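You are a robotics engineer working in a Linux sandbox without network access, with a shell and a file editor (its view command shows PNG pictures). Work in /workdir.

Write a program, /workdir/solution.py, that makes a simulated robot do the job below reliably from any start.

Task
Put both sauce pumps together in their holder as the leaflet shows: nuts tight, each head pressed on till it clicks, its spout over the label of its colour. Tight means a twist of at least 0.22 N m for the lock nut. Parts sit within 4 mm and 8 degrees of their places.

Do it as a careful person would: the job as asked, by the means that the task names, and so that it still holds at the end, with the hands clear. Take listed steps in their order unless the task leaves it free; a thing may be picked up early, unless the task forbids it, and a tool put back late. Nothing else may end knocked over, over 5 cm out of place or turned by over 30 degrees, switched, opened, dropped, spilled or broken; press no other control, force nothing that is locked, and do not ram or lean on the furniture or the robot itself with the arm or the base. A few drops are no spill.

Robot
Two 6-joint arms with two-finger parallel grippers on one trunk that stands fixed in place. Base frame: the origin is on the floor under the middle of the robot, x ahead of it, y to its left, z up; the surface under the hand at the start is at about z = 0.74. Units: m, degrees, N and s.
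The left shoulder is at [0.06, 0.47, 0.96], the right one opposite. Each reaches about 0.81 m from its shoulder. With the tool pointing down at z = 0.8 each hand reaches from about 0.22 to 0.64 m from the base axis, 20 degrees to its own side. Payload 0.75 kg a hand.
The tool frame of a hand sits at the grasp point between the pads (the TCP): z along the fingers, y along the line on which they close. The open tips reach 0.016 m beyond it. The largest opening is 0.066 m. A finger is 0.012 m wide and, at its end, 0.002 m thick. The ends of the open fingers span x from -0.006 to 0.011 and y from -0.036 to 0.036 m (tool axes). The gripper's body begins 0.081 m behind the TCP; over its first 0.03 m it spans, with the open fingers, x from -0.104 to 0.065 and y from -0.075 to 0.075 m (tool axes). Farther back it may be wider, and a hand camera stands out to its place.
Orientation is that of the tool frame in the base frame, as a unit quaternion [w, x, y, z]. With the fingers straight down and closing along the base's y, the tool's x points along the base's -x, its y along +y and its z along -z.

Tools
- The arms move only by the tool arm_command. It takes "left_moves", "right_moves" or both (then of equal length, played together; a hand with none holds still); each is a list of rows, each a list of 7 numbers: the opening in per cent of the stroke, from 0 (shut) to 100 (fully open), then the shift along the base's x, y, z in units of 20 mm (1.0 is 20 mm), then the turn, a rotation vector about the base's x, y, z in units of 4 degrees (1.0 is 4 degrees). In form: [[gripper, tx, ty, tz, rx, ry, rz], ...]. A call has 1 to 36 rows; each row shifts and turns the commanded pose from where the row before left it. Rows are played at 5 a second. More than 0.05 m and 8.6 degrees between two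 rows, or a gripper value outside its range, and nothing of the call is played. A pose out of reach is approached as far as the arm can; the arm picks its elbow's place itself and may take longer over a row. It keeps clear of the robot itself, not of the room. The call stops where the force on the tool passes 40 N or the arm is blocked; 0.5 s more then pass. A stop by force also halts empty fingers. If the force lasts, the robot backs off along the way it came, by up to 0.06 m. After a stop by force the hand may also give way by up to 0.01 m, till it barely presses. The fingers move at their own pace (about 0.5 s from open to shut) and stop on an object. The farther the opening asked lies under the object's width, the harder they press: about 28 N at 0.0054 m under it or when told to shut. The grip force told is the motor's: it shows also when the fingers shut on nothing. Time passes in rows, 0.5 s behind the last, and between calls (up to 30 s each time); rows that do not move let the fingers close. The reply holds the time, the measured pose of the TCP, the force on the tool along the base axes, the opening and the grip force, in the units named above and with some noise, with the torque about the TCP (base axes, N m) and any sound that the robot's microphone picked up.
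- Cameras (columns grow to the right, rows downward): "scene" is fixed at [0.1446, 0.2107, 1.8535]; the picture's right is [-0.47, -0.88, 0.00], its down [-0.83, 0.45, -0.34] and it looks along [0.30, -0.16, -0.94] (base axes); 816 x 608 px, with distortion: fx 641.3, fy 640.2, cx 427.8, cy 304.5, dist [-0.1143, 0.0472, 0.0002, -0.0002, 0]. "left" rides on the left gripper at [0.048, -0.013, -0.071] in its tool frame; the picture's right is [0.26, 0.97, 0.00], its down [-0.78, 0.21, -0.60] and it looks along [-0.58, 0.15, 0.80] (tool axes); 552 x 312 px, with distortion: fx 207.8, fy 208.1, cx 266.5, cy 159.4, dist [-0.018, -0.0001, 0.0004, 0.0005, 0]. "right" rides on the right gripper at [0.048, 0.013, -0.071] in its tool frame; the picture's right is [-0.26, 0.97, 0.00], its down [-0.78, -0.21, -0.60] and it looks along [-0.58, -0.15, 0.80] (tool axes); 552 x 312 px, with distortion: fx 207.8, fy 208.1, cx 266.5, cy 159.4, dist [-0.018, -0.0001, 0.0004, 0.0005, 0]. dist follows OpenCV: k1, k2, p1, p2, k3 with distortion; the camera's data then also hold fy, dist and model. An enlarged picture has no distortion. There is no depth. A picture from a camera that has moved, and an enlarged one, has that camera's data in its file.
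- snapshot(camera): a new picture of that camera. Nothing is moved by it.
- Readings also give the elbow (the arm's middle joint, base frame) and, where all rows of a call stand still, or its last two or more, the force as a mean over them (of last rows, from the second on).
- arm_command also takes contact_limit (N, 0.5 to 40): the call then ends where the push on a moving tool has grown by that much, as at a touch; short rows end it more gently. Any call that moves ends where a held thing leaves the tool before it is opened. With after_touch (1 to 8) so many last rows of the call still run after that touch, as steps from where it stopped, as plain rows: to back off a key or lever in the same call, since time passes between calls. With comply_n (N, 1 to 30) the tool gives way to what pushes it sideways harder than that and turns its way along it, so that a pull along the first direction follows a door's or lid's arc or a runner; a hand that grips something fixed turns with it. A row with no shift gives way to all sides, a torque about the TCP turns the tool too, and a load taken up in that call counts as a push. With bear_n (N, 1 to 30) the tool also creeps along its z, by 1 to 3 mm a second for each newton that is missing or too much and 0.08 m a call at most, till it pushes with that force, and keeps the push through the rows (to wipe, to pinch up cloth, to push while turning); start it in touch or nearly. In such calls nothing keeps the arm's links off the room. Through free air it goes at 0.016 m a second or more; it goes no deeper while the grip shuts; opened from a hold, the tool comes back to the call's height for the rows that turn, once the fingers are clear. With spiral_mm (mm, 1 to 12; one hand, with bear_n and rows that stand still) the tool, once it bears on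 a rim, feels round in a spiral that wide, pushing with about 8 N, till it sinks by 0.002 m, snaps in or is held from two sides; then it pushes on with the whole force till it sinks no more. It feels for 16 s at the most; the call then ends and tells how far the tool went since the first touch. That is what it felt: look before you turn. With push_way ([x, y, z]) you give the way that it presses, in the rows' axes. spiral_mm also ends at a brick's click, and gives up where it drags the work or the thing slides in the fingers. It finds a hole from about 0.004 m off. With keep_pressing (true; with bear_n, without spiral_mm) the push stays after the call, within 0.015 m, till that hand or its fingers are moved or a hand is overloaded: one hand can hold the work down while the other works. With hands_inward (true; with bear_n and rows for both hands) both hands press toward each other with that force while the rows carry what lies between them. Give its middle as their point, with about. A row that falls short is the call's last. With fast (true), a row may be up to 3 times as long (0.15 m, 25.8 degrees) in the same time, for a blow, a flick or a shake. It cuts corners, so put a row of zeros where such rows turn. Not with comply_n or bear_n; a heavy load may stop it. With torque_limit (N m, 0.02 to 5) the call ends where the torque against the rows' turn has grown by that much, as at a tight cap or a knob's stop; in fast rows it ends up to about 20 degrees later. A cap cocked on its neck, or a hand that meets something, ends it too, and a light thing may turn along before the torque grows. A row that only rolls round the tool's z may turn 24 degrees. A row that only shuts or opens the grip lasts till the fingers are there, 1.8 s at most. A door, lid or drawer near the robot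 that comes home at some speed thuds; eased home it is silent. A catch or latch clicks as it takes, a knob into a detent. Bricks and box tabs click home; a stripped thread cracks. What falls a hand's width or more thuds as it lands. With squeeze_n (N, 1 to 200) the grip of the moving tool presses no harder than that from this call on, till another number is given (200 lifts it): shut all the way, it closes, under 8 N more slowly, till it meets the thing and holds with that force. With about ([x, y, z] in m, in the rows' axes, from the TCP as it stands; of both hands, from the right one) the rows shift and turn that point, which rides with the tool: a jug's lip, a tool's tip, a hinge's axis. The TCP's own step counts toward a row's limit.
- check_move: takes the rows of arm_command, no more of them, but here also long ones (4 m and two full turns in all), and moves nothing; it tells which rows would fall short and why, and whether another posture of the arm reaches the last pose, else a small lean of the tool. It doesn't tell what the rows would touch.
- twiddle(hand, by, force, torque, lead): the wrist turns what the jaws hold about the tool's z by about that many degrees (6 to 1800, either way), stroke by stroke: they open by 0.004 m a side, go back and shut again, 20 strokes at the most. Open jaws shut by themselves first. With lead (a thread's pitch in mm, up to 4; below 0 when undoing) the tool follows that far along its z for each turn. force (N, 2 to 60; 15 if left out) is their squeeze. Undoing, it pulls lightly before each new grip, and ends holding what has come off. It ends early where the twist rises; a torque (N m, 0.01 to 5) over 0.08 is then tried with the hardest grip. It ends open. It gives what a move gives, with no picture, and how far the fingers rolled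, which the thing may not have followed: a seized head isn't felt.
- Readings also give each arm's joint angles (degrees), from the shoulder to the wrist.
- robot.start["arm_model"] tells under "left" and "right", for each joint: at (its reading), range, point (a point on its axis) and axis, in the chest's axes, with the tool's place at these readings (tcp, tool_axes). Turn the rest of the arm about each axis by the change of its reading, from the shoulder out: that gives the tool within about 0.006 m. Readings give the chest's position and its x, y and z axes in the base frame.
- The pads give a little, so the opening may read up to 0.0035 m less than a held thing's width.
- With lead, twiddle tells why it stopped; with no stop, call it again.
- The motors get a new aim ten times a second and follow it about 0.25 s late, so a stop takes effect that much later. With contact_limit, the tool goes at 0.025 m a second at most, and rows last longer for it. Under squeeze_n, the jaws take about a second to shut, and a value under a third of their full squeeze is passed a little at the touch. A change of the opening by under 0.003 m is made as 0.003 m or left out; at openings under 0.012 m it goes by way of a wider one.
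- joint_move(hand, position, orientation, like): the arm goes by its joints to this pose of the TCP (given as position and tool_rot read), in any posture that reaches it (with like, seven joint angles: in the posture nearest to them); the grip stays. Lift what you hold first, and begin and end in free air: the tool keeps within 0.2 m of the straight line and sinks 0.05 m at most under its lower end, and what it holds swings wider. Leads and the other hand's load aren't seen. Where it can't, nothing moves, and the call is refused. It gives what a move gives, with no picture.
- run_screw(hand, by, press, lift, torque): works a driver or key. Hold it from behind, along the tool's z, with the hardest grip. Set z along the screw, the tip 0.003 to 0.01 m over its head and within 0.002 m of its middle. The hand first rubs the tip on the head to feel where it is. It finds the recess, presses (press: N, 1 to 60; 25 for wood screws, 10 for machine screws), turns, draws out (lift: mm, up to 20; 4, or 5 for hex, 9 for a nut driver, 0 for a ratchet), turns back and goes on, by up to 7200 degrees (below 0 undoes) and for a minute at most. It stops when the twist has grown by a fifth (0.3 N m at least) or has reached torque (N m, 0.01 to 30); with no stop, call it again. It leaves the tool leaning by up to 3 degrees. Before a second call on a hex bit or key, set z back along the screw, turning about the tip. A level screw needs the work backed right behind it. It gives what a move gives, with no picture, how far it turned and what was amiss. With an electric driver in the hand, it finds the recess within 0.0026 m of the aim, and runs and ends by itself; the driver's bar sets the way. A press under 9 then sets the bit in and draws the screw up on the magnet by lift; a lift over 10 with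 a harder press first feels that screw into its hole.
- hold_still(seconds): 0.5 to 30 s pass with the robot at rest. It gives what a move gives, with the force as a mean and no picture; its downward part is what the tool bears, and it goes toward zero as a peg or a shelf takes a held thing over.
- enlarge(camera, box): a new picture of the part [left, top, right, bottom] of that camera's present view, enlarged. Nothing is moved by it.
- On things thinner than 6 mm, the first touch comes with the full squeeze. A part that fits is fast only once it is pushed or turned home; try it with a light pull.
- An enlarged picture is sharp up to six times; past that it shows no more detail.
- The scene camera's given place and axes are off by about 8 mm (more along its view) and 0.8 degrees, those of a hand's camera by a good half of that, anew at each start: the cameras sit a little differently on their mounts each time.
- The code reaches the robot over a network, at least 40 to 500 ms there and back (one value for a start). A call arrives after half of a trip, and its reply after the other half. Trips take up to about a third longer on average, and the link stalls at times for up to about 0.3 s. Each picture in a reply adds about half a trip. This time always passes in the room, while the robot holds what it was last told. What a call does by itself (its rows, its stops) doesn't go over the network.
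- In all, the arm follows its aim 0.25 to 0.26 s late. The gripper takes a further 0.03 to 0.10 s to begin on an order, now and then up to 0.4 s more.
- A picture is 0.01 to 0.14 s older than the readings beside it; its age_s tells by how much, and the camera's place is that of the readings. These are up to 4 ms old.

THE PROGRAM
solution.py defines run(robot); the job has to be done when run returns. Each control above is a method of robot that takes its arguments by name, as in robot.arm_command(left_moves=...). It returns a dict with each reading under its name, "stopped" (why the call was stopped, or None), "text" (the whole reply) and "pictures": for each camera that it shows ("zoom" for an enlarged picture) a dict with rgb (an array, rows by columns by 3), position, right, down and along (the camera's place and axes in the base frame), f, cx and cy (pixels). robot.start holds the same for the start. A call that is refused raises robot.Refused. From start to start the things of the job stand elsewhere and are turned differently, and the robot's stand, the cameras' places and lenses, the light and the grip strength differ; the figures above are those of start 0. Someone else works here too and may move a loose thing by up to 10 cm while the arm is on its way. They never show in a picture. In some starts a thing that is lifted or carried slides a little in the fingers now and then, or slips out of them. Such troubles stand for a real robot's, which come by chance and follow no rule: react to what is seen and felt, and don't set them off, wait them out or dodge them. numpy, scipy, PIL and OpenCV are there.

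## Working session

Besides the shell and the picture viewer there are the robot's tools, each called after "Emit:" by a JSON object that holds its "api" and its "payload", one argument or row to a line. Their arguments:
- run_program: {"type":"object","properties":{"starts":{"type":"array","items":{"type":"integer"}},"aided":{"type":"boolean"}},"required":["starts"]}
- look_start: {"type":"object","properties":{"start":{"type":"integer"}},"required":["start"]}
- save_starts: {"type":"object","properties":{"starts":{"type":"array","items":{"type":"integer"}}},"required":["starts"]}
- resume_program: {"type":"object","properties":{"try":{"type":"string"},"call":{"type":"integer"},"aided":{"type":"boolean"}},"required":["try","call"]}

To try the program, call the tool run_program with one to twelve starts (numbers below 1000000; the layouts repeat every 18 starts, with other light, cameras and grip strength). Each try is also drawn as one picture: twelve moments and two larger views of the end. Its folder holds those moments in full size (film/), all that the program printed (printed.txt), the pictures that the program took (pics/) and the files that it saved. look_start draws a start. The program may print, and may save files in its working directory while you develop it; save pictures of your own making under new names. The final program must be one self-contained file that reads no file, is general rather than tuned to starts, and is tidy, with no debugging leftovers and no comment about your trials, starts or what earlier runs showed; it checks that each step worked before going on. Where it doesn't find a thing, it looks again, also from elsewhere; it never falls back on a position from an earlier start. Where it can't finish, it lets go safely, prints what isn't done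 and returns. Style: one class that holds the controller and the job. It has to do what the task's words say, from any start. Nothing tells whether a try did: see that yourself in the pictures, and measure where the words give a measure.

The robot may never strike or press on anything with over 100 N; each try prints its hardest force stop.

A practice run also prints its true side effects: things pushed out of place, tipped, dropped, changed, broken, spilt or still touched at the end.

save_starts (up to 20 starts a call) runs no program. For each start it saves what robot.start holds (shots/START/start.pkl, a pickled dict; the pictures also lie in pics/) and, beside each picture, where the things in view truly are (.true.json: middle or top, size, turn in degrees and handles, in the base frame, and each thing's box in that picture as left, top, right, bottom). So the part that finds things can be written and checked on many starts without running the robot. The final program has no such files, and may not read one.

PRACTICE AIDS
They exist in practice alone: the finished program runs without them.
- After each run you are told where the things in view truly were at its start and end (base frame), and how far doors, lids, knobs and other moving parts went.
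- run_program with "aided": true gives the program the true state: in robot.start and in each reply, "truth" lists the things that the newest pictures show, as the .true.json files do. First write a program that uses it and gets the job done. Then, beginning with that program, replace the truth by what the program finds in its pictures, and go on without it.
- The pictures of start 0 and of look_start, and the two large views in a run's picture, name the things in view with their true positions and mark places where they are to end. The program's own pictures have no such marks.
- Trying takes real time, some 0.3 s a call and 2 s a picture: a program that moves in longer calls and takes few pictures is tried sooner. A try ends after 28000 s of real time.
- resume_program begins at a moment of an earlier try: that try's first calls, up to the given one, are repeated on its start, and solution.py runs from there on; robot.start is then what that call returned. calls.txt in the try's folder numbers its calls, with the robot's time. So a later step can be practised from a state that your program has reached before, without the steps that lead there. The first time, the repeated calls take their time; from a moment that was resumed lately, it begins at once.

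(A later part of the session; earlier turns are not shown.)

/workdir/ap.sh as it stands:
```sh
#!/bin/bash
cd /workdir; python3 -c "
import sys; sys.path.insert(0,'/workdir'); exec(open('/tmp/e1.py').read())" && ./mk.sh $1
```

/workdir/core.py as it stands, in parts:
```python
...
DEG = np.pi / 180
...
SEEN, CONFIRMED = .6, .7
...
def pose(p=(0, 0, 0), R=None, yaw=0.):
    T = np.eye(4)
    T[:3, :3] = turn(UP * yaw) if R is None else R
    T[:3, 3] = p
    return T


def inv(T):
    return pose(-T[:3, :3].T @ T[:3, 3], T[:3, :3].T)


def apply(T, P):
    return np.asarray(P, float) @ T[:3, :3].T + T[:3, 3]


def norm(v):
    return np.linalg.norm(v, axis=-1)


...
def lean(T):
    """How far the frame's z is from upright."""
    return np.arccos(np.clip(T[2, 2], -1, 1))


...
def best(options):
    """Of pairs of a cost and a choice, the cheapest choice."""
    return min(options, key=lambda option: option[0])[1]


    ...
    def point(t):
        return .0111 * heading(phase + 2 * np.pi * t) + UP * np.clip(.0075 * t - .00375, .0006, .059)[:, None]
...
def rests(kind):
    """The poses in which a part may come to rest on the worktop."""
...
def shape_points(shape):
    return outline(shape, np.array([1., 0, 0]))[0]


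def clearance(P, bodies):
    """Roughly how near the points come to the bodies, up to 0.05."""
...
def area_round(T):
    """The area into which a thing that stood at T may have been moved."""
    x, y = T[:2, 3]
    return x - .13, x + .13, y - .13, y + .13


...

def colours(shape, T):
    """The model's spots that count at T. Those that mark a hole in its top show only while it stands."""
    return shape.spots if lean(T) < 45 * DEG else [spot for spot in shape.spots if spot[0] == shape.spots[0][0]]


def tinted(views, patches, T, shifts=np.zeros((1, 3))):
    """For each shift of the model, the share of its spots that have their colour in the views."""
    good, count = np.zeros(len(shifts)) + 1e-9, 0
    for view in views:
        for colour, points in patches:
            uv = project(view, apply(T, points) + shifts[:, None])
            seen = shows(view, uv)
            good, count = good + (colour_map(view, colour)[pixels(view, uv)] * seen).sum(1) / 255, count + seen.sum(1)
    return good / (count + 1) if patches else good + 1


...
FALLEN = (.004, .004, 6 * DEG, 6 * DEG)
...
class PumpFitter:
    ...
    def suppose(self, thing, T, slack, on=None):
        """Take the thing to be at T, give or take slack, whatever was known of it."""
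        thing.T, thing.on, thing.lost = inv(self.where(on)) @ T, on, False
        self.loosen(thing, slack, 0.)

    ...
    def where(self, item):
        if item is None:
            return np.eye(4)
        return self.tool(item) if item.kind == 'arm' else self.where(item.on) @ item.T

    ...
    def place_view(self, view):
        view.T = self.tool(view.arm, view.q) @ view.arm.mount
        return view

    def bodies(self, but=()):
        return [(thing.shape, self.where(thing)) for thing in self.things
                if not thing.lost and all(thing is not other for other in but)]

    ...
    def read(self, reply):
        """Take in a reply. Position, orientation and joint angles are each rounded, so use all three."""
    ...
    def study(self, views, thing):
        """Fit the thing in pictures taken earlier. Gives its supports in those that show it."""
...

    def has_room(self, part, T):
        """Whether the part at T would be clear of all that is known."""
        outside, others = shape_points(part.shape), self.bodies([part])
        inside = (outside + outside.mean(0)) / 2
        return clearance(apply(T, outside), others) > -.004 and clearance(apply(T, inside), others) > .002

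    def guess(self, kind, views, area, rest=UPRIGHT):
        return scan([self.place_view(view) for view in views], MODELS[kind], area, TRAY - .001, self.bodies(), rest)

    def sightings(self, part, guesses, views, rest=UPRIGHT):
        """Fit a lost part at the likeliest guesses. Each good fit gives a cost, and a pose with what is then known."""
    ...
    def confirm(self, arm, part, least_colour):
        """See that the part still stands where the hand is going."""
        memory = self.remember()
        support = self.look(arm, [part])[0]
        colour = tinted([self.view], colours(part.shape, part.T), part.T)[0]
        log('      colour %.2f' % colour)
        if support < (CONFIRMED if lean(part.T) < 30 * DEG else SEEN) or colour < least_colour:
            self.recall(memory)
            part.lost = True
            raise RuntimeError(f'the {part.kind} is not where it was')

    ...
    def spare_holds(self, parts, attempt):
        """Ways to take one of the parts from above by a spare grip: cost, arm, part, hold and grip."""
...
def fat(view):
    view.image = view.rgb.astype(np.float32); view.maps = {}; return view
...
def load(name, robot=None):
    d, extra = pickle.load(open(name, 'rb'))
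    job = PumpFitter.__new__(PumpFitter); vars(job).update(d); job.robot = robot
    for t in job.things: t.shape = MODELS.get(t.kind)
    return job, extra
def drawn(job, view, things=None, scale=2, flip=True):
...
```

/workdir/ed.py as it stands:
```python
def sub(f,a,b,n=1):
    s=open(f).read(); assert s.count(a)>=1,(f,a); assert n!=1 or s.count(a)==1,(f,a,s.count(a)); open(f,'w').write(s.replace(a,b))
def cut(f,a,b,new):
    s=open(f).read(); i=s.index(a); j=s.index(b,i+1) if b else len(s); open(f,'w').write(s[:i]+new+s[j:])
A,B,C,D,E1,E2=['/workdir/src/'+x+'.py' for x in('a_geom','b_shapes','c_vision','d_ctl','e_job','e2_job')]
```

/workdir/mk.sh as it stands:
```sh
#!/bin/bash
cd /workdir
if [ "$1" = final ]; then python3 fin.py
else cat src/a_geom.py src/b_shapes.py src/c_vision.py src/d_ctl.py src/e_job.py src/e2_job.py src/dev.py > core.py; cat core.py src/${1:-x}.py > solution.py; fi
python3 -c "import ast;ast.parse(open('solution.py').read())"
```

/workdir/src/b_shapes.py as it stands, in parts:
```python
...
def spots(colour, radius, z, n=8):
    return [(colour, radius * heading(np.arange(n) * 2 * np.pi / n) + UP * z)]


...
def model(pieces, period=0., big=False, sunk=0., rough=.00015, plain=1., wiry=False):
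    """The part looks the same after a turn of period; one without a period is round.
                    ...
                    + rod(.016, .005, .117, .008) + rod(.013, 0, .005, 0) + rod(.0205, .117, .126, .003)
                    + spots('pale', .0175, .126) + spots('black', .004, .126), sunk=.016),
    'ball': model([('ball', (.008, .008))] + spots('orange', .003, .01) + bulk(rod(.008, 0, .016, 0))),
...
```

View /workdir/v/a.png

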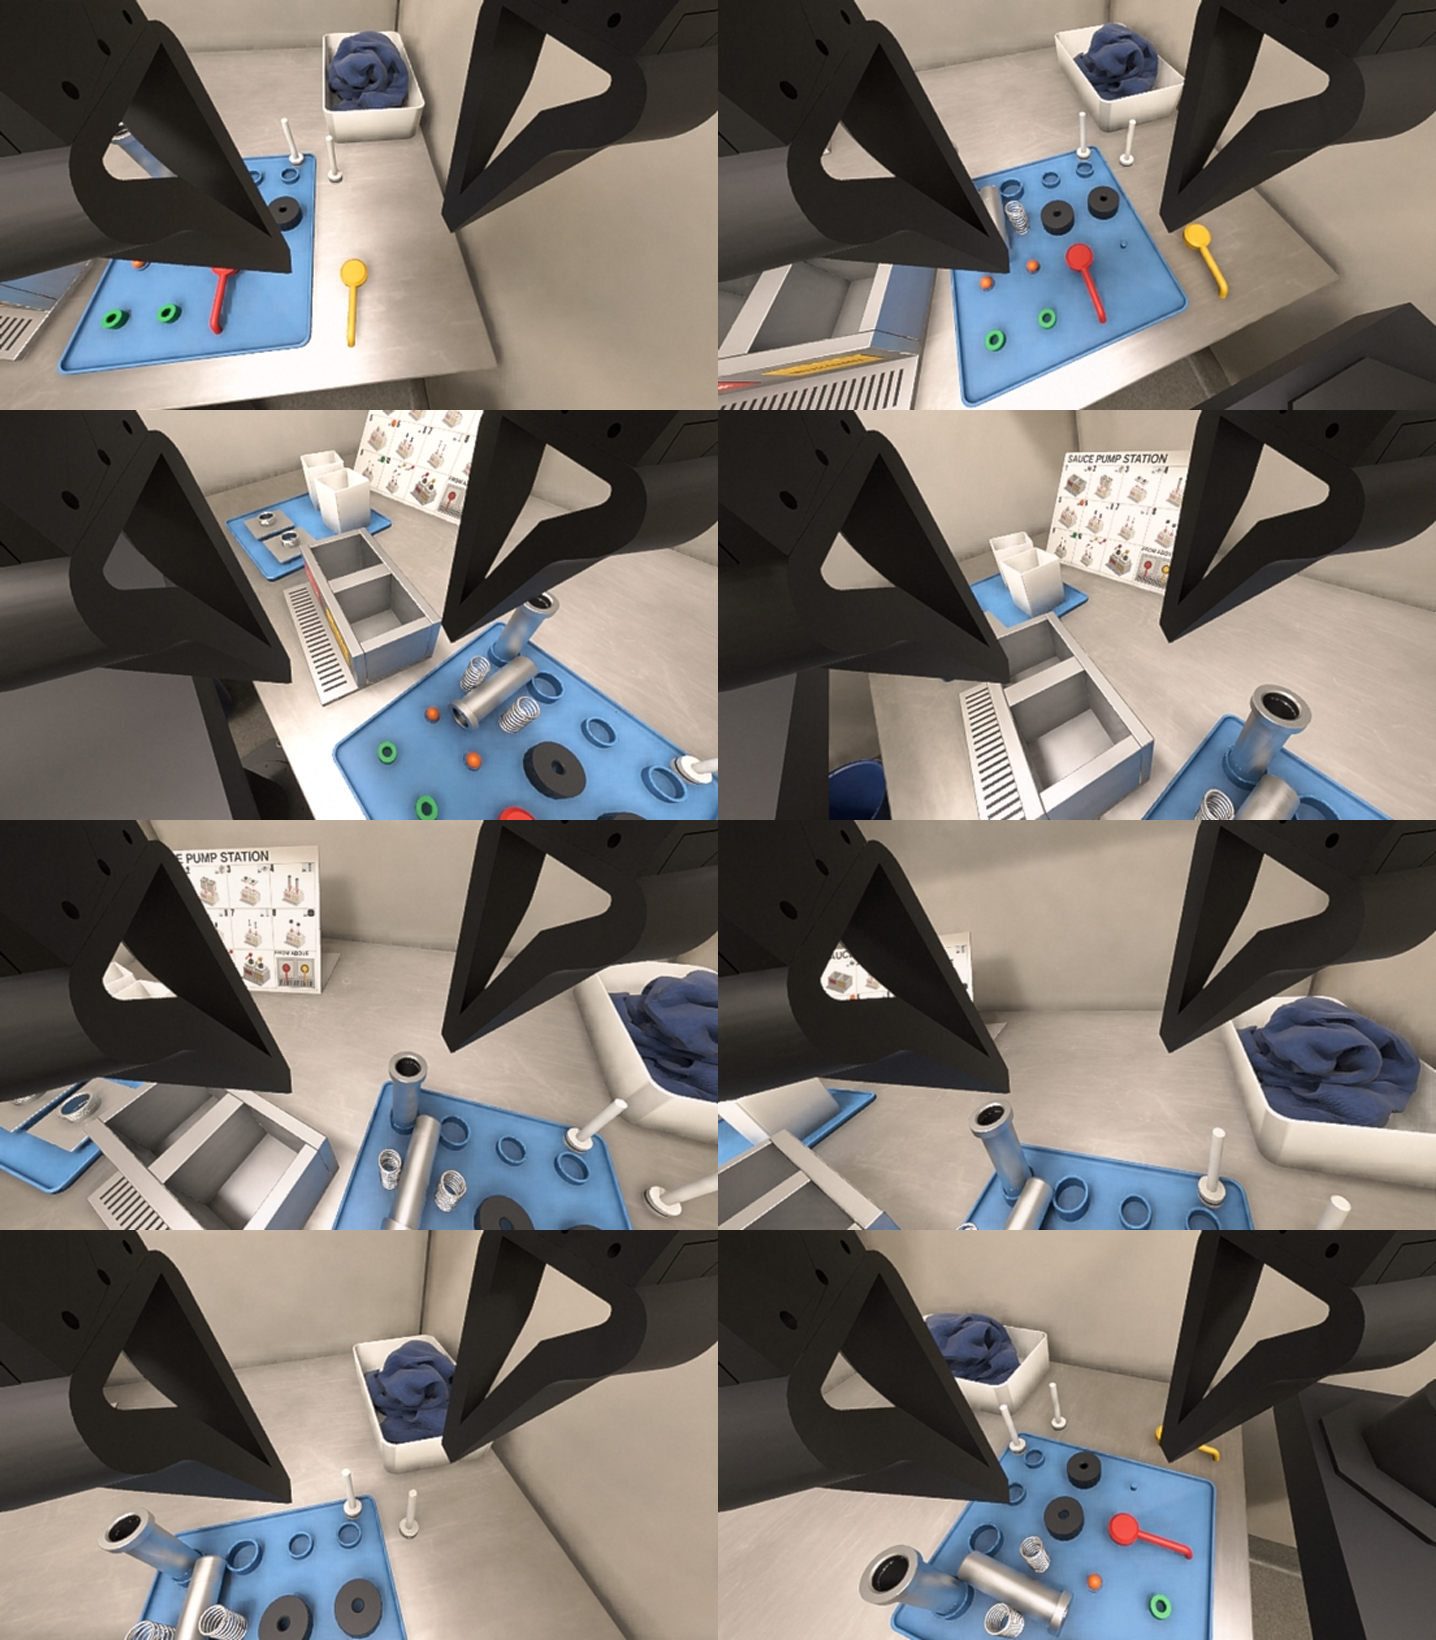

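```bash
cd /workdir && cat > t22.py <<'EOF'
import sys, os, glob
os.chdir('/workdir'); exec(open('core.py').read())
log = lambda *a: None
files = sys.argv[1:] or sorted(glob.glob('runs/045_*/survey*.pkl'))
done = set()
for f in files:
    job, e = load(f)
    lost = [p for p in job.parts['barrel'] if p.lost and p.home is None]
    known = [job.where(p) for p in job.parts['barrel'] if not p.lost]
    tr = [t for t in e['truth'] if t['name'] == 'pump barrel' and all(norm(apply(T, (0, 0, .063)) - t['centre']) > .01 for T in known)]
    print(f[5:], len(e['views']), len(lost), [(t['centre'], t['tilt']) for t in tr], 'last', [p.T[:2, 3] for p in lost])
EOF
python3 t22.py; for s in 600 601 602 604 607 609; do echo "=== $s"; sed -n '/mark before0/,$p' runs/045_start$s/log.txt | grep  "SPILL\|TROUBLE\|HOLDING\|spare hold\|FAILED\|STOP" | cut -c1-170 ; done
```

```text
045_start600/survey071.pkl 8 1 [([0.558, -0.3, 0.776], 94)] last [array([ 0.53, -0.25])]
045_start600/survey127.pkl 8 1 [([0.533, -0.257, 0.778], 90)] last [array([ 0.51, -0.19])]
045_start601/survey072.pkl 8 1 [([0.539, -0.177, 0.809], 16), ([0.518, -0.244, 0.779], 81)] last [array([ 0.46, -0.3 ])]
045_start601/survey098.pkl 8 1 [([0.539, -0.177, 0.809], 16)] last [array([ 0.54, -0.19])]
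045_start601/survey151.pkl 8 1 [([0.499, -0.246, 0.771], 80)] last [array([ 0.45, -0.3 ])]
045_start602/survey071.pkl 8 1 [([0.623, -0.225, 0.765], 94)] last [array([ 0.56, -0.24])]
045_start602/survey126.pkl 8 1 [([0.618, -0.225, 0.765], 94)] last [array([ 0.55, -0.24])]
045_start603/survey073.pkl 8 1 [([0.47, -0.22, 0.767], 92)] last [array([ 0.55, -0.24])]
045_start603/survey120.pkl 16 1 [([0.47, -0.22, 0.767], 92)] last [array([ 0.49, -0.35])]
045_start603/survey172.pkl 8 1 [([0.47, -0.22, 0.767], 92)] last [array([ 0.55, -0.24])]
045_start603/survey219.pkl 16 1 [([0.47, -0.22, 0.767], 92)] last [array([ 0.53, -0.1 ])]
045_start604/survey071.pkl 8 1 [([0.588, -0.3, 0.768], 96)] last [array([ 0.49, -0.31])]
045_start604/survey125.pkl 8 1 [([0.524, -0.322, 0.772], 90)] last [array([ 0.45, -0.34])]
045_start606/survey072.pkl 8 1 [([0.521, -0.146, 0.809], 16), ([0.41, -0.176, 0.763], 88)] last [array([ 0.5 , -0.15])]
045_start606/survey123.pkl 16 1 [([0.521, -0.146, 0.809], 16), ([0.41, -0.176, 0.763], 88)] last [array([ 0.48, -0.05])]
045_start606/survey162.pkl 8 2 [([0.521, -0.146, 0.809], 16), ([0.41, -0.176, 0.763], 88)] last [array([ 0.54, -0.14]), array([ 0.5 , -0.15])]
045_start606/survey183.pkl 8 1 [([0.41, -0.176, 0.763], 88)] last [array([ 0.5 , -0.15])]
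045_start606/survey234.pkl 16 1 [([0.41, -0.176, 0.763], 88)] last [array([ 0.44, -0.04])]
045_start606/survey273.pkl 8 2 [([0.521, -0.146, 0.809], 16), ([0.41, -0.176, 0.763], 88)] last [array([ 0.53, -0.15]), array([ 0.5 , -0.15])]
045_start606/survey294.pkl 8 1 [([0.41, -0.176, 0.763], 88)] last [array([ 0.5 , -0.15])]
045_start606/survey345.pkl 16 1 [([0.41, -0.176, 0.763], 88)] last [array([ 0.47, -0.03])]
045_start606/survey395.pkl 8 1 [([0.484, -0.3, 0.763], 88), ([0.41, -0.176, 0.763], 88)] last [array([ 0.5 , -0.15])]
045_start606/survey446.pkl 16 1 [([0.484, -0.3, 0.763], 88), ([0.41, -0.176, 0.763], 88)] last [array([ 0.41, -0.06])]
045_start607/survey072.pkl 8 1 [([0.983, -0.293, 0.758], 88)] last [array([ 0.6 , -0.19])]
045_start607/survey106.pkl 16 1 [([0.983, -0.293, 0.758], 88)] last [array([ 0.6 , -0.19])]
045_start607/survey158.pkl 8 1 [([0.983, -0.293, 0.758], 88)] last [array([ 0.6 , -0.19])]
045_start607/survey192.pkl 16 1 [([0.983, -0.293, 0.758], 88)] last [array([ 0.6 , -0.19])]
045_start608/survey072.pkl 8 1 [([0.524, -0.223, 0.771], 95)] last [array([ 0.59, -0.24])]
045_start608/survey115.pkl 8 1 [([0.344, -0.385, 0.808], 0), ([0.524, -0.223, 0.771], 95)] last [array([ 0.59, -0.22])]
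045_start608/survey149.pkl 8 1 [([0.344, -0.385, 0.808], 0), ([0.524, -0.223, 0.771], 95)] last [array([ 0.59, -0.22])]
045_start608/survey192.pkl 16 1 [([0.344, -0.385, 0.808], 0), ([0.524, -0.223, 0.771], 95)] last [array([ 0.72, -0.29])]
045_start609/survey072.pkl 8 1 [([0.547, -0.247, 0.808], 0)] last [array([ 0.56, -0.24])]
045_start609/survey125.pkl 8 1 [([0.534, -0.097, 0.815], 0)] last [array([ 0.54, -0.09])]
=== 600
SPILL barrel [ 531.5  -247.47  780.75] d 0.021 up 0.000
TROUBLE dropped on purpose
HOLDING right barrel usual
  spare hold right 3.6046915425534682 [0.   0.   0.06] 40
SPILL barrel [ 510.5  -187.77  895.96] d 0.061 up 0.087
TROUBLE dropped on purpose
  spare hold right 3.452583858404992 [0.   0.   0.06] 15
HOLDING left barrel handed
=== 601
SPILL barrel [ 459.47 -304.13  838.32] d 0.071 up 0.054
TROUBLE dropped on purpose
TROUBLE the barrel is not where it was
HOLDING right barrel usual
  spare hold right 0.04085212496137897 [0.   0.   0.06] 0
SPILL barrel [ 451.27 -303.51  893.34] d 0.028 up 0.089
TROUBLE dropped on purpose
  spare hold right 1.096341311134198 [0.   0.   0.08] 15
HOLDING left barrel handed
=== 602
SPILL barrel [ 557.77 -243.63  859.02] d 0.025 up 0.080
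TROUBLE dropped on purpose
HOLDING right barrel usual
  spare hold right 0.052144843195731275 [0.   0.   0.06] 15
SPILL barrel [ 554.61 -236.1   866.35] d 0.006 up 0.060
TROUBLE dropped on purpose
  spare hold right 0.12525598090696236 [0.   0.   0.06] 15
HOLDING left barrel handed
=== 604
SPILL barrel [ 489.39 -309.61  807.53] d 0.072 up 0.028
TROUBLE dropped on purpose
HOLDING right barrel usual
  spare hold right 0.2610075178261927 [0.   0.   0.06] 0
SPILL barrel [ 452.77 -339.08  885.75] d 0.079 up 0.083
TROUBLE dropped on purpose
  spare hold right 0.5625421782277836 [0.   0.   0.06] 30
HOLDING left barrel handed
=== 607
SPILL barrel [ 598.53 -190.43  838.41] d 0.053 up 0.058
TROUBLE dropped on purpose
HOLDING right barrel usual
FAILED barrel the barrel was not found again
=== 609
SPILL barrel [ 556.2  -240.78  794.78] d 0.058 up 0.013
TROUBLE dropped on purpose
HOLDING right barrel usual
SPILL barrel [541.61 -91.64 779.36] d 0.066 up 0.000
TROUBLE dropped on purpose
HOLDING right barrel usual
```

```bash
cd /workdir && grep -n -B3 "not where it was" runs/045_start608/log.txt runs/045_start606/log.txt runs/045_start601/log.txt | cut -c1-170; for s in 600 601 602 604; do grep -A7 "spare hold" runs/045_start$s/log.txt | cut -c1-150; done; ls runs/045_start608/o
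```

```text
runs/045_start608/log.txt-88-  spare hold right 0.49736648905486164 [0.   0.   0.04] 0
runs/045_start608/log.txt-89-   look 95 r barrel 0.75 n19 s0.4 [-0.1  0.2 -0.  -0.   0.1  0.1] T[-5 -3 -0 y-92 t95 z0.738]
runs/045_start608/log.txt-90-      colour 0.00
runs/045_start608/log.txt:91:TROUBLE the barrel is not where it was
--
runs/045_start608/log.txt-148-  spare hold right 0.7074190063648603 [0.   0.   0.04] 0
runs/045_start608/log.txt-149-   look 129 r barrel 0.73 n19 s1.2 [ 0.2 -0.7 -0.4  0.  -0.2 -0.2] T[-6 -3 1 y-92 t95 z0.738]
runs/045_start608/log.txt-150-      colour 0.00
runs/045_start608/log.txt:151:TROUBLE the barrel is not where it was
--
runs/045_start606/log.txt-167-  hold cost 0.9 right
runs/045_start606/log.txt-168-   look 142 r barrel 0.45 n66 s4.2  T[-16 -3 1 y-89 t16 z0.742]
runs/045_start606/log.txt-169-      colour 0.43
runs/045_start606/log.txt:170:TROUBLE the barrel is not where it was
--
runs/045_start606/log.txt-318-  hold cost 1.1 right
runs/045_start606/log.txt-319-   look 253 r barrel 0.70 n88 s2.7 [ 4.1  1.1  1.1  0.1 -0.5 -0. ] T[2 4 -2 y-89 t16 z0.742]
runs/045_start606/log.txt-320-      colour 0.92
runs/045_start606/log.txt:321:TROUBLE the barrel is not where it was
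--
runs/045_start601/log.txt-77-  hold cost 0.3 right
runs/045_start601/log.txt-78-   look 78 r barrel 0.35 n96 s3.3  T[1 18 1 y-89 t16 z0.742]
runs/045_start601/log.txt-79-      colour 0.47
runs/045_start601/log.txt:80:TROUBLE the barrel is not where it was
  spare hold right 3.6046915425534682 [0.   0.   0.06] 40
      moved barrel (0.95, 4.0)
   look 94 r barrel 0.98 n64 s3.1 [-2.1 -0.5  3.6  0.7  0.3  0.5] T[-2 -1 0 y-157 t94 z0.746]
      colour 0.79
   look 96 r barrel 0.96 n64 s1.7 [-0.   0.1  0.4  0.2  0.1  0. ] T[-2 -2 0 y-157 t94 z0.746]
      colour 0.86
  shut 0.0304 26.1 [-0.42  0.91 -0.94  0.09  0.06  0.16]
HEARD 106 None ['heard: thud'] 0.066 0.066
--
  spare hold right 3.452583858404992 [0.   0.   0.06] 15
   look 133 r barrel 0.86 n67 s0.7 [-0.4 -0.5  0.6  0.1  0.   0.1] T[-1 -2 -0 y-150 t90 z0.753]
      colour 0.79
   look 135 r barrel 0.93 n66 s1.4 [ 0.1 -0.2  0.2  0.2  0.1  0. ] T[-1 -2 -0 y-150 t90 z0.753]
      colour 0.75
  shut 0.0304 26.2 [-0.51 -0.11  0.15  0.18  0.02 -0.08]
   look 141 r barrel 0.87 n48 s0.7 [-0.8 -0.2  0.4  0.2  0.1  0.2] T[-1 -2 -0 y-151 t90 z0.786]
  meeting 180 cost 0.8
  spare hold right 0.04085212496137897 [0.   0.   0.06] 0
   look 122 r barrel 0.91 n69 s2.3 [ 0.9 -0.7 -0.6 -0.   0.1 -0.4] T[-2 3 -0 y-56 t84 z0.745]
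      colour 0.79
   look 124 r barrel 0.89 n68 s1.3 [ 0.   0.1  0.4 -0.2  0.2 -0.1] T[-2 3 -0 y-56 t84 z0.745]
      colour 0.75
  shut 0.0311 32.9 [ 0.26  0.5   3.27 -0.03 -0.08  0.12]
HEARD 130 None ['heard: thud'] 0.0659 0.0659
SPILL barrel [ 451.27 -303.51  893.34] d 0.028 up 0.089
--
  spare hold right 1.096341311134198 [0.   0.   0.08] 15
   look 157 r barrel 0.89 n63 s1.3 [ 0.9  0.6 -0.3  0.1 -0.1  0.1] T[-2 3 -1 y-43 t80 z0.731]
      colour 0.77
   look 159 r barrel 0.90 n62 s0.7 [ 0.1  0.1 -0.2  0.  -0.   0. ] T[-2 3 -1 y-43 t80 z0.731]
      colour 0.73
  shut 0.0303 33.3 [ 0.8  -0.23 -0.63 -0.29 -0.06 -0.07]
   look 165 r barrel 0.90 n44 s0.8 [ 0.7 -0.4 -0.8  0.4 -0.3 -0. ] T[-2 4 -1 y-44 t80 z0.766]
  meeting 102 cost 0.6
  spare hold right 0.052144843195731275 [0.   0.   0.06] 15
   look 93 r barrel 0.79 n67 s0.6 [ 0.1  0.   0.3  0.  -0.2 -0. ] T[4 -0 -2 y-79 t94 z0.736]
      colour 0.89
   look 95 r barrel 0.89 n66 s1.0 [ 0.2  0.  -0.4  0.  -0.2 -0. ] T[3 -0 -1 y-79 t94 z0.736]
      colour 0.89
  shut 0.0304 32.9 [ 0.15  0.08 -0.16  0.24 -0.23  0.05]
HEARD 105 None ['heard: thud'] 0.066 0.066
SPILL barrel [ 554.61 -236.1   866.35] d 0.006 up 0.060
--
  spare hold right 0.12525598090696236 [0.   0.   0.06] 15
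   look 132 r barrel 0.79 n67 s0.4 [ 0.1  0.   0.2  0.  -0.1  0. ] T[4 -1 -2 y-78 t94 z0.736]
      colour 0.89
   look 134 r barrel 0.82 n67 s1.0 [ 0.3  0.2 -0.5  0.  -0.1 -0. ] T[4 -1 -2 y-78 t94 z0.736]
      colour 0.89
  shut 0.0304 32.7 [ 0.06  0.04  0.24 -0.12  0.02  0.  ]
   look 141 r barrel 0.92 n60 s1.3 [ 0.6  0.2  1.6 -0.2  0.7 -0.2] T[4 -0 -1 y-78 t95 z0.768]
  meeting 205 cost 1.0
  spare hold right 0.2610075178261927 [0.   0.   0.06] 0
   look 94 r barrel 0.70 n69 s2.3 [ 0.8 -2.  -0.1 -0.1  0.2 -0.4] T[2 1 -1 y131 t97 z0.735]
      colour 0.89
   look 96 r barrel 0.73 n68 s1.9 [-0.   0.  -0.8  0.1 -0.2 -0.1] T[2 1 -0 y131 t97 z0.735]
      colour 0.89
  shut 0.0304 33.2 [ 0.59  0.73  1.28 -0.11 -0.14  0.21]
HEARD 104 None ['heard: thud'] 0.0661 0.0661
SPILL barrel [ 452.77 -339.08  885.75] d 0.079 up 0.083
--
  spare hold right 0.5625421782277836 [0.   0.   0.06] 30
   look 131 r barrel 0.82 n66 s1.8 [ 0.3  1.3  0.3 -0.1  0.1  0.1] T[2 -1 -2 y130 t90 z0.747]
      colour 0.79
   look 133 r barrel 0.91 n67 s1.6 [ 0.3  0.4  0.3 -0.2  0.3 -0.1] T[2 -1 -1 y130 t90 z0.747]
      colour 0.84
  shut 0.0302 32.5 [ 0.06 -0.25 -0.95 -0.   -0.07  0.37]
   look 138 r barrel 0.96 n48 s0.4 [ 0.4 -0.2  0.  -0.1  0.1  0.2] T[2 -0 -1 y130 t90 z0.783]
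  meeting 216 cost 0.9
042.jpg
042.pkl
044.jpg
044.pkl
075.jpg
075.pkl
076.jpg
076.pkl
078.jpg
078.pkl
080.jpg
080.pkl
086.jpg
086.pkl
095.jpg
095.pkl
118.jpg
118.pkl
119.jpg
119.pkl
122.jpg
122.pkl
123.jpg
123.pkl
126.jpg
126.pkl
127.jpg
127.pkl
129.jpg
129.pkl
152.jpg
152.pkl
153.jpg
153.pkl
156.jpg
156.pkl
157.jpg
157.pkl
195.jpg
195.pkl
196.jpg
196.pkl
199.jpg
199.pkl
200.jpg
200.pkl
203.jpg
203.pkl
204.jpg
204.pkl
207.jpg
207.pkl
208.jpg
208.pkl
```

```bash
cd /workdir && sed -n 1,60p src/b_shapes.py; cat > t23.py <<'EOF'
import sys, os, glob
os.chdir('/workdir'); exec(open('core.py').read())
verbose = 'v' in sys.argv
_log = lambda *a: print('      ', *a) if verbose else None
log = _log
CASES = ['600/survey071', '600/survey127', '601/survey072', '601/survey151', '602/survey071', '603/survey073', '603/survey172', '604/survey071', '604/survey125', '606/survey072', '606/survey183', '606/survey294', '606/survey395', '608/survey072', '608/survey115', '608/survey149']
pick = [a for a in sys.argv[1:] if a[0].isdigit()]
for c in CASES:
    if pick and not any(c.startswith(p) for p in pick): continue
    job, e = load('runs/045_start%s.pkl' % c)
    views = [job.place_view(fat(v)) for v in e['views']]
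    part = [p for p in job.parts['barrel'] if p.lost and p.home is None][-1]
    tr = [np.array(t['centre']) for t in e['truth'] if t['name'] == 'pump barrel' and t['tilt'] > 50]
    def off(T): return min(norm(apply(T, (0, 0, .063)) - t) for t in tr) * 1000
    t0 = time.time(); out = []; area = area_round(part.T)
    for rest in rests('barrel')[2:]:
        g = job.guess('barrel', views, area, rest)
        if verbose: print('   guesses', [(round(m, 2), round(off(T)), int(job.has_room(part, T))) for m, T in g])
        out += [(round(-cost, 2), round(off(T))) for cost, (T, _) in job.sightings(part, g, views, rest)]
    print(c, sorted(out, reverse=True)[:5], '%.0fs' % (time.time() - t0), flush=True)
EOF
python3 t23.py v 603 606/survey072 608/survey149 | grep -v "^   *barrel"
```

```text
# ---------------------------------------------------------------- models of the parts
# A model is a list of pieces. Wires give edges: a sharp edge has no radius, a round rod shows two
# outlines. Solids hide what is behind them, bulk is only in the way. Spots have a known colour.

def wire(points, tangents, radius=0.):
    points = np.array(points, float)
    return [('wire', np.c_[points, unit(np.broadcast_to(tangents, points.shape)), np.full(len(points), radius)])]


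def line(a, b, radius=0., spacing=.006):
    a, b = np.array(a, float), np.array(b, float)
    n = max(2, int(norm(b - a) / spacing))
    return wire(a + np.outer((np.arange(n) + .5) / n, b - a), b - a, radius)


def frame(x, y0, y1, z, shift=0., spacing=.006, trim=0., radius=0.):
    corners = np.array([(shift - x, y0, z), (shift + x, y0, z), (shift + x, y1, z), (shift - x, y1, z)])
    sides = zip(corners, np.roll(corners, 1, 0))
    return sum((line(a + trim * unit(b - a), b - trim * unit(b - a), radius, spacing) for a, b in sides), [])


def square(half, z, shift=0., **options):
    return frame(half, -half, half, z, shift, **options)


def ring(radius, z, n=32):
    a = np.arange(n) * 2 * np.pi / n
    return wire(radius * heading(a) + UP * z, heading(a + np.pi / 2))


def block(x0, x1, y0, y1, z0, z1):
    return [('solid', np.c_[np.r_[np.eye(3), -np.eye(3)], [x1, y1, z1, -x0, -y0, -z0]])]


def rod(radius, z0, z1, spacing=.005):
    sides = np.c_[heading(np.arange(20) * np.pi / 10), np.full(20, .985 * radius)]
    outline = line(UP * z0, UP * z1, radius, spacing) if spacing else []
    return outline + [('solid', np.r_[sides, [[0, 0, 1, z1], [0, 0, -1, -z0]]])]


def spots(colour, radius, z, n=8):
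    return [(colour, radius * heading(np.arange(n) * 2 * np.pi / n) + UP * z)]


def bulk(pieces):
    return [('bulk', data) for _, data in pieces]


def model(pieces, period=0., big=False, sunk=0., rough=.00015, plain=1., wiry=False):
    """The part looks the same after a turn of period; one without a period is round.

    A stand on the tray may hide it up to the height sunk. Its edges are true to about rough,
    and the share plain of them can be made out. Of a wiry part only the outline counts."""
    def of(*kinds):
        return [data for kind, data in pieces if kind in kinds]
    wires = np.concatenate([np.zeros((0, 7)), *of('wire')])
    return Record(wires=wires, extent=norm(wires[:, :3]).max(initial=.016), solids=of('solid'), balls=of('ball'),
                  bulk=of('solid', 'bulk'), period=period, big=big, sunk=sunk, rough=rough, plain=plain, wiry=wiry,
                  spots=[piece for piece in pieces if piece[0] not in ('wire', 'solid', 'ball', 'bulk')])

   guesses [(np.float64(0.54), 53, 0), (np.float64(0.52), 60, 0), (np.float64(0.49), 66, 0), (np.float64(0.48), 55, 0), (np.float64(0.47), 72, 1), (np.float64(0.46), 73, 1), (np.float64(0.46), 71, 0), (np.float64(0.45), 183, 1), (np.float64(0.44), 103, 0), (np.float64(0.44), 56, 0)]
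603/survey073 [(np.float64(0.73), 178), (np.float64(0.72), 75), (np.float64(0.68), 72)] 34s
   guesses [(np.float64(0.56), 71, 0), (np.float64(0.52), 64, 0), (np.float64(0.48), 68, 0), (np.float64(0.47), 57, 0), (np.float64(0.45), 65, 1), (np.float64(0.44), 185, 0), (np.float64(0.44), 75, 1), (np.float64(0.44), 63, 0), (np.float64(0.43), 55, 0), (np.float64(0.42), 90, 1)]
603/survey172 [(np.float64(0.76), 79), (np.float64(0.74), 76), (np.float64(0.65), 81)] 37s
   guesses [(np.float64(0.57), 79, 0), (np.float64(0.49), 70, 0), (np.float64(0.45), 88, 0), (np.float64(0.43), 145, 0), (np.float64(0.42), 158, 0), (np.float64(0.4), 146, 0), (np.float64(0.39), 71, 0), (np.float64(0.39), 130, 0), (np.float64(0.39), 146, 0), (np.float64(0.38), 71, 1)]
606/survey072 [] 31s
   guesses [(np.float64(0.55), 17, 1), (np.float64(0.46), 70, 0), (np.float64(0.44), 84, 1), (np.float64(0.43), 75, 1), (np.float64(0.43), 90, 1), (np.float64(0.41), 146, 0), (np.float64(0.41), 62, 0), (np.float64(0.4), 111, 0), (np.float64(0.4), 32, 0), (np.float64(0.4), 23, 1)]
608/survey149 [(np.float64(0.7), 16)] 39s
```

```bash
cd /workdir && cat > /tmp/e1.py <<'EOF'
from ed import *
cut(C, "def colours(shape, T):", "def tinted(", '''def colours(shape, T):
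    """The model's spots that count at T. A part that is open at its top shows its flank when it lies."""
    return shape.spots if lean(T) < 45 * DEG else shape.flank or shape.spots


''')
sub(B, "def model(pieces, period=0., big=False, sunk=0., rough=.00015, plain=1., wiry=False):", "def model(pieces, period=0., big=False, sunk=0., rough=.00015, plain=1., wiry=False, flank=()):")
sub(B, "rough=rough, plain=plain, wiry=wiry,\n", "rough=rough, plain=plain, wiry=wiry,\n                  flank=flank,\n")
sub(B, "+ spots('pale', .0175, .126) + spots('black', .004, .126), sunk=.016),", "+ spots('pale', .0175, .126) + spots('black', .004, .126), sunk=.016,\n                    flank=[('pale', np.concatenate([spots('', .008, z, 3)[0][1] for z in np.linspace(.008, .118, 8)]))]),")
EOF
cat ed.py; grep -n "spots(" src/b_shapes.py; ./ap.sh nb && (python3 t23.py v 603/survey073 606/survey072 | grep -v "^   *barrel" & python3 t23.py v 603/survey172 608/survey149 | grep -v "^   *barrel"; wait)
```

```text
def sub(f,a,b,n=1):
    s=open(f).read(); assert s.count(a)>=1,(f,a); assert n!=1 or s.count(a)==1,(f,a,s.count(a)); open(f,'w').write(s.replace(a,b))
def cut(f,a,b,new):
    s=open(f).read(); i=s.index(a); j=s.index(b,i+1) if b else len(s); open(f,'w').write(s[:i]+new+s[j:])
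A,B,C,D,E1,E2=['/workdir/src/'+x+'.py' for x in('a_geom','b_shapes','c_vision','d_ctl','e_job','e2_job')]
41:def spots(colour, radius, z, n=8):
81:    return model(pieces + spots('pale', .04, .11) + spots('pale', .04, .03), np.pi / 2, big=True, rough=.0003)
87:    return model(pieces + spots('pale', .038, .012), np.pi / 2, big=True, rough=.0002)
94:    pieces += spots(colour, .012, .027) + [(colour, np.linspace((.025, 0, .018), (.075, 0, .016), 8))]
143:                    + spots('pale', .0175, .126) + spots('black', .004, .126), sunk=.016),
144:    'ball': model([('ball', (.008, .008))] + spots('orange', .003, .01) + bulk(rod(.008, 0, .016, 0))),
146:                    + spots('pale', .009, .04) + spots('pale', .009, .02), rough=.0004, wiry=True),
148:                     + spots('pale', .009, .017) + [('pale', np.linspace(UP * .02, UP * .1, 8))], sunk=.01),
150:                 + rod(.026, .001, .0238, .0035) + spots('black', .018, .025)),
152:                    + spots('green', .008, .014)),
   guesses [(np.float64(0.54), 8, 1), (np.float64(0.46), 183, 1), (np.float64(0.45), 143, 1), (np.float64(0.45), 55, 0), (np.float64(0.43), 139, 1), (np.float64(0.43), 52, 0), (np.float64(0.4), 130, 1), (np.float64(0.39), 32, 1), (np.float64(0.38), 136, 1), (np.float64(0.37), 85, 0)]
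603/survey073 [(np.float64(0.87), 9), (np.float64(0.73), 178), (np.float64(0.66), 123), (np.float64(0.64), 155), (np.float64(0.6), 139)] 36s
   guesses [(np.float64(0.53), 3, 0), (np.float64(0.43), 137, 0), (np.float64(0.43), 151, 0), (np.float64(0.42), 160, 0), (np.float64(0.41), 144, 0), (np.float64(0.41), 126, 0), (np.float64(0.4), 116, 0), (np.float64(0.38), 14, 0), (np.float64(0.37), 130, 0), (np.float64(0.36), 101, 1)]
606/survey072 [] 27s
   guesses [(np.float64(0.55), 6, 1), (np.float64(0.48), 71, 0), (np.float64(0.45), 192, 1), (np.float64(0.44), 64, 0), (np.float64(0.41), 215, 1), (np.float64(0.4), 176, 0), (np.float64(0.37), 81, 0), (np.float64(0.37), 105, 1), (np.float64(0.36), 99, 0), (np.float64(0.36), 22, 0)]
603/survey172 [(np.float64(0.87), 10), (np.float64(0.71), 183), (np.float64(0.65), 221)] 38s
   guesses [(np.float64(0.56), 10, 1), (np.float64(0.5), 23, 1), (np.float64(0.44), 90, 1), (np.float64(0.41), 108, 1), (np.float64(0.41), 146, 0), (np.float64(0.4), 85, 0), (np.float64(0.4), 14, 1), (np.float64(0.38), 20, 1), (np.float64(0.36), 106, 1), (np.float64(0.35), 64, 0)]
608/survey149 [(np.float64(0.86), 9), (np.float64(0.78), 9), (np.float64(0.73), 24), (np.float64(0.61), 110)] 37s
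```

```bash
cd /workdir && cat > t24.py <<'EOF'
import sys, os, glob
os.chdir('/workdir'); exec(open('core.py').read())
log = lambda *a: None
job, e = load('runs/045_start606/survey072.pkl')
views = [job.place_view(fat(v)) for v in e['views']]
part = [p for p in job.parts['barrel'] if p.lost][-1]
g = job.guess('barrel', views, (.36, .46, -.22, -.12), rests('barrel')[2])
T = g[0][1]; outside = shape_points(part.shape); inside = (outside + outside.mean(0)) / 2
for t in job.things:
    if not t.lost:
        a, b = (clearance(apply(T, P), [(t.shape, job.where(t))]) for P in (outside, inside))
        if a < .02: print(t.kind, job.where(t)[:3, 3], a * 1000, b * 1000)
part.T, part.lost = T, False
ims = [drawn(job, v, scale=2)[:, :, ::-1] for v in (views[2], views[7])]
cv2.imwrite('v/a.png', np.vstack(ims))
EOF
python3 t24.py
```

```text
ball [ 0.39 -0.21  0.74] 4.3856924658470975 12.214992782677513
ball [ 0.39 -0.14  0.74] 12.959998072825654 20.58158236411576
spring [ 0.46 -0.21  0.74] 13.109114536154761 40.26195115513599
spring [ 0.46 -0.14  0.74] -4.112502428386055 42.6835680286652
```

View /workdir/v/a.png

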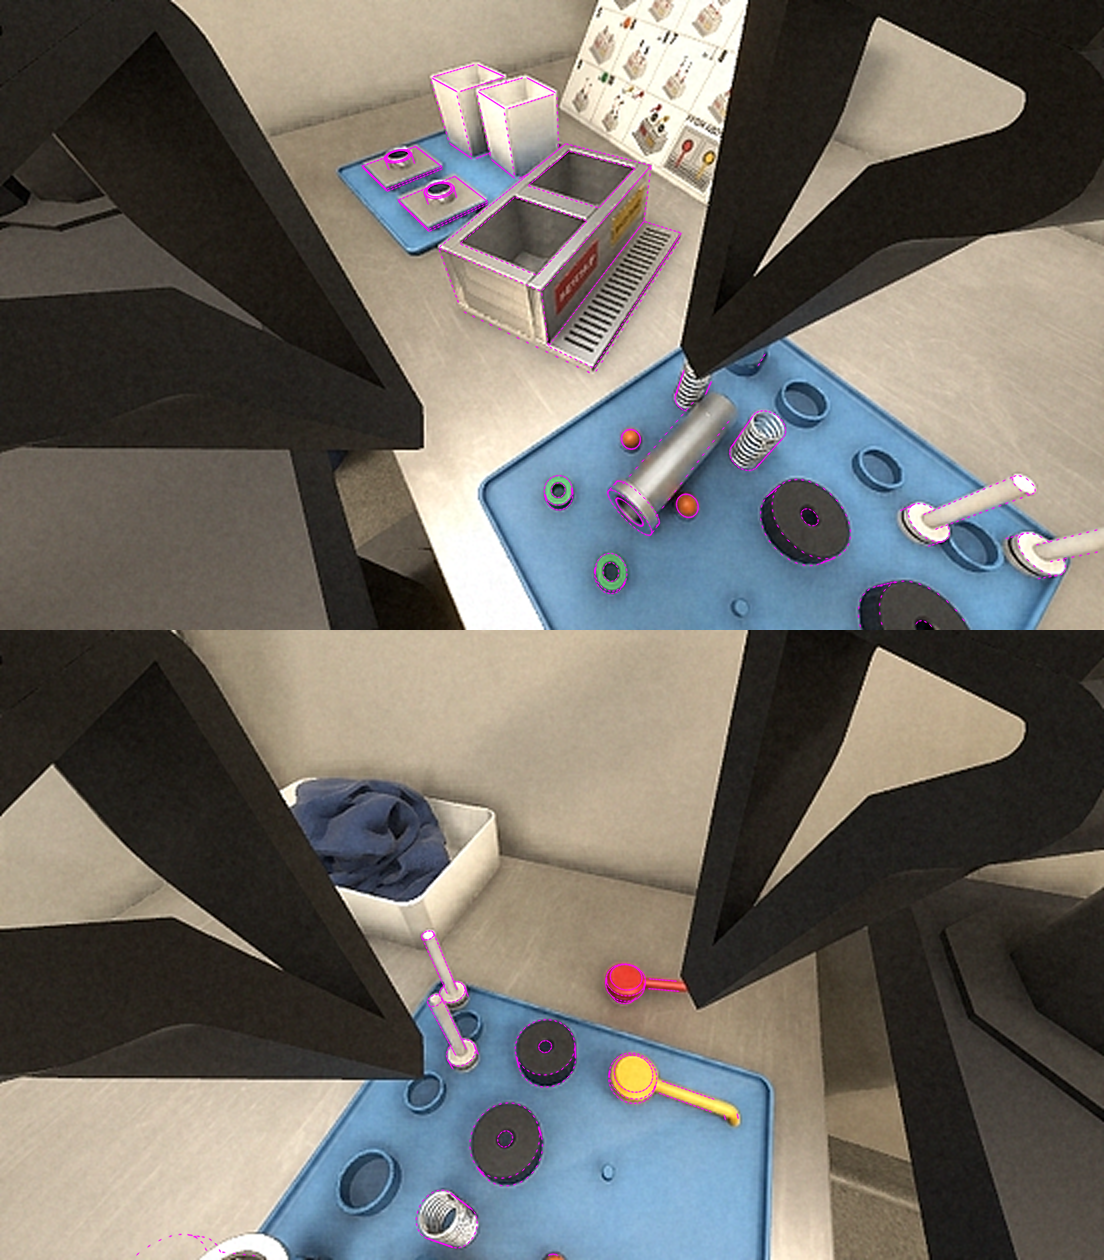

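```bash
cd /workdir && cat > /tmp/e1.py <<'EOF'
from ed import *
cut(E1, "    def has_room(self, part, T):", "    def guess(", '''    def has_room(self, part, T):
        """Whether the part at T would be clear of all that is known. One that has fallen may have shoved things aside."""
        outside, others = shape_points(part.shape), self.bodies([part])
        inside, give = (outside + outside.mean(0)) / 2, .004 if lean(T) < 30 * DEG else .01
        return clearance(apply(T, outside), others) > -give and clearance(apply(T, inside), others) > .002

''')
sub(C, "def tinted(views, patches, T, shifts=np.zeros((1, 3))):", "def tinted(views, patches, T, shifts=np.zeros((1, 3)), unseen=0.):")
sub(C, "    return good / (count + 1) if patches else good + 1", "    return (good + unseen) / (count + 1) if patches else good + 1")
sub(E2, "colour = tinted([self.view], colours(part.shape, part.T), part.T)[0]", "colour = tinted([self.view], colours(part.shape, part.T), part.T, unseen=.5)[0]")
sub(E2, "if support < (CONFIRMED if lean(part.T) < 30 * DEG else SEEN) or colour < least_colour:", "if support < (CONFIRMED if lean(part.T) < 8 * DEG else SEEN) or colour < least_colour:")
EOF
./ap.sh nb && (python3 t23.py 600 601 602 604 & python3 t23.py 603/survey073 606 608/survey072; wait)
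```

```text
600/survey071 [(np.float64(0.86), 10), (np.float64(0.7), 68), (np.float64(0.7), 60), (np.float64(0.7), 6), (np.float64(0.64), 78)] 33s
603/survey073 [(np.float64(0.87), 9), (np.float64(0.73), 178), (np.float64(0.66), 123), (np.float64(0.64), 155), (np.float64(0.6), 139)] 36s
606/survey072 [(np.float64(0.93), 3), (np.float64(0.77), 142)] 27s
600/survey127 [(np.float64(0.93), 5), (np.float64(0.66), 13)] 30s
601/survey072 [(np.float64(0.97), 8), (np.float64(0.96), 8), (np.float64(0.6), 93), (np.float64(0.6), 86), (np.float64(0.6), 85)] 28s
606/survey183 [(np.float64(0.9), 3), (np.float64(0.78), 141)] 30s
601/survey151 [(np.float64(0.93), 5), (np.float64(0.92), 4), (np.float64(0.91), 5), (np.float64(0.65), 47), (np.float64(0.64), 16)] 19s
606/survey294 [(np.float64(0.83), 7), (np.float64(0.81), 149), (np.float64(0.74), 122), (np.float64(0.65), 149)] 27s
602/survey071 [(np.float64(0.9), 2), (np.float64(0.72), 19), (np.float64(0.63), 78), (np.float64(0.62), 139), (np.float64(0.6), 52)] 28s
606/survey395 [(np.float64(0.91), 3), (np.float64(0.83), 133), (np.float64(0.82), 153), (np.float64(0.82), 150)] 29s
604/survey071 [(np.float64(0.93), 4), (np.float64(0.93), 3), (np.float64(0.76), 21), (np.float64(0.73), 17), (np.float64(0.68), 87)] 19s
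604/survey125 [(np.float64(0.85), 6), (np.float64(0.84), 9), (np.float64(0.7), 76), (np.float64(0.65), 12)] 19s
608/survey072 [(np.float64(0.86), 11), (np.float64(0.83), 9), (np.float64(0.71), 21), (np.float64(0.7), 88), (np.float64(0.61), 90)] 32s
```

```bash
cd /workdir && cat > t25.py <<'EOF'
import sys, os, glob
os.chdir('/workdir'); exec(open('core.py').read())
log = lambda *a: None
for c in sys.argv[1:]:
    job, e = load('runs/045_start%s.pkl' % c)
    views = [job.place_view(fat(v)) for v in e['views']]
    part = [p for p in job.parts['barrel'] if p.lost and p.home is None][-1]
    rest = rests('barrel')[2]
    T = best(job.sightings(part, job.guess('barrel', views, area_round(part.T), rest), views, rest))[0]
    for yaw in (0, np.pi):
        job.suppose(part, T @ inv(rest) @ pose(yaw=yaw) @ rest, FALLEN)
        s = job.study(views, part)
        hs = sorted(job.spare_holds([part], 1), key=lambda o: o[0])
        print(c, s, part.T[:3, 3], round(lean(part.T) / DEG), len(hs), [(round(h[0], 1), h[1].name, h[4].point[2]) for h in hs[:4]], flush=True)
EOF
python3 t25.py 603/survey073 608/survey072 & python3 t25.py 606/survey183; wait
```

```text
606/survey183 [0.93 0.86 0.85] [ 0.47 -0.17  0.76] 88 7 [(np.float64(0.8), 'right', np.float64(0.06)), (np.float64(1.1), 'right', np.float64(0.06)), (np.float64(1.4), 'right', np.float64(0.06)), (np.float64(3.9), 'right', np.float64(0.06))]
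606/survey183 [0.76 0.63 0.84 0.61 0.67] [ 0.36 -0.19  0.76] 95 0 []
603/survey073 [0.86 0.94 0.79] [ 0.54 -0.22  0.76] 92 0 []
603/survey073 [0.77 0.77 0.57 0.72 0.63 0.67 0.6 ] [ 0.41 -0.21  0.76] 86 0 []
608/survey072 [0.61 0.88 0.82 0.81 0.84] [ 0.59 -0.22  0.77] 96 1 [(np.float64(10.0), 'right', np.float64(0.08))]
608/survey072 [0.73 0.69 0.58 0.76 0.61 0.59 0.71] [ 0.47 -0.22  0.76] 85 1 [(np.float64(2.9), 'right', np.float64(0.035))]
```

```bash
cd /workdir && python3 t25.py 603/survey172 & python3 t25.py 608/survey149; wait
```

```text
603/survey172 [0.9  0.85 0.85] [ 0.54 -0.22  0.76] 92 6 [(np.float64(0.8), 'right', np.float64(0.035)), (np.float64(1.1), 'right', np.float64(0.035)), (np.float64(1.9), 'right', np.float64(0.035)), (np.float64(4.4), 'right', np.float64(0.035))]
603/survey172 [0.72 0.56 0.69 0.59 0.63 0.67] [ 0.41 -0.21  0.75] 85 4 [(np.float64(1.4), 'right', np.float64(0.08)), (np.float64(2.0), 'right', np.float64(0.08)), (np.float64(3.1), 'right', np.float64(0.08)), (np.float64(3.2), 'right', np.float64(0.08))]
608/survey149 [0.85 0.89 0.88 0.92 0.84 0.85] [ 0.59 -0.22  0.78] 96 21 [(np.float64(1.5), 'right', np.float64(0.08)), (np.float64(2.0), 'right', np.float64(0.035)), (np.float64(3.1), 'right', np.float64(0.035)), (np.float64(3.6), 'right', np.float64(0.08))]
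608/survey149 [0.78 0.58 0.66 0.73 0.61 0.6 ] [ 0.47 -0.22  0.76] 89 8 [(np.float64(0.7), 'right', np.float64(0.035)), (np.float64(1.0), 'right', np.float64(0.035)), (np.float64(1.8), 'right', np.float64(0.035)), (np.float64(2.6), 'right', np.float64(0.035))]
```

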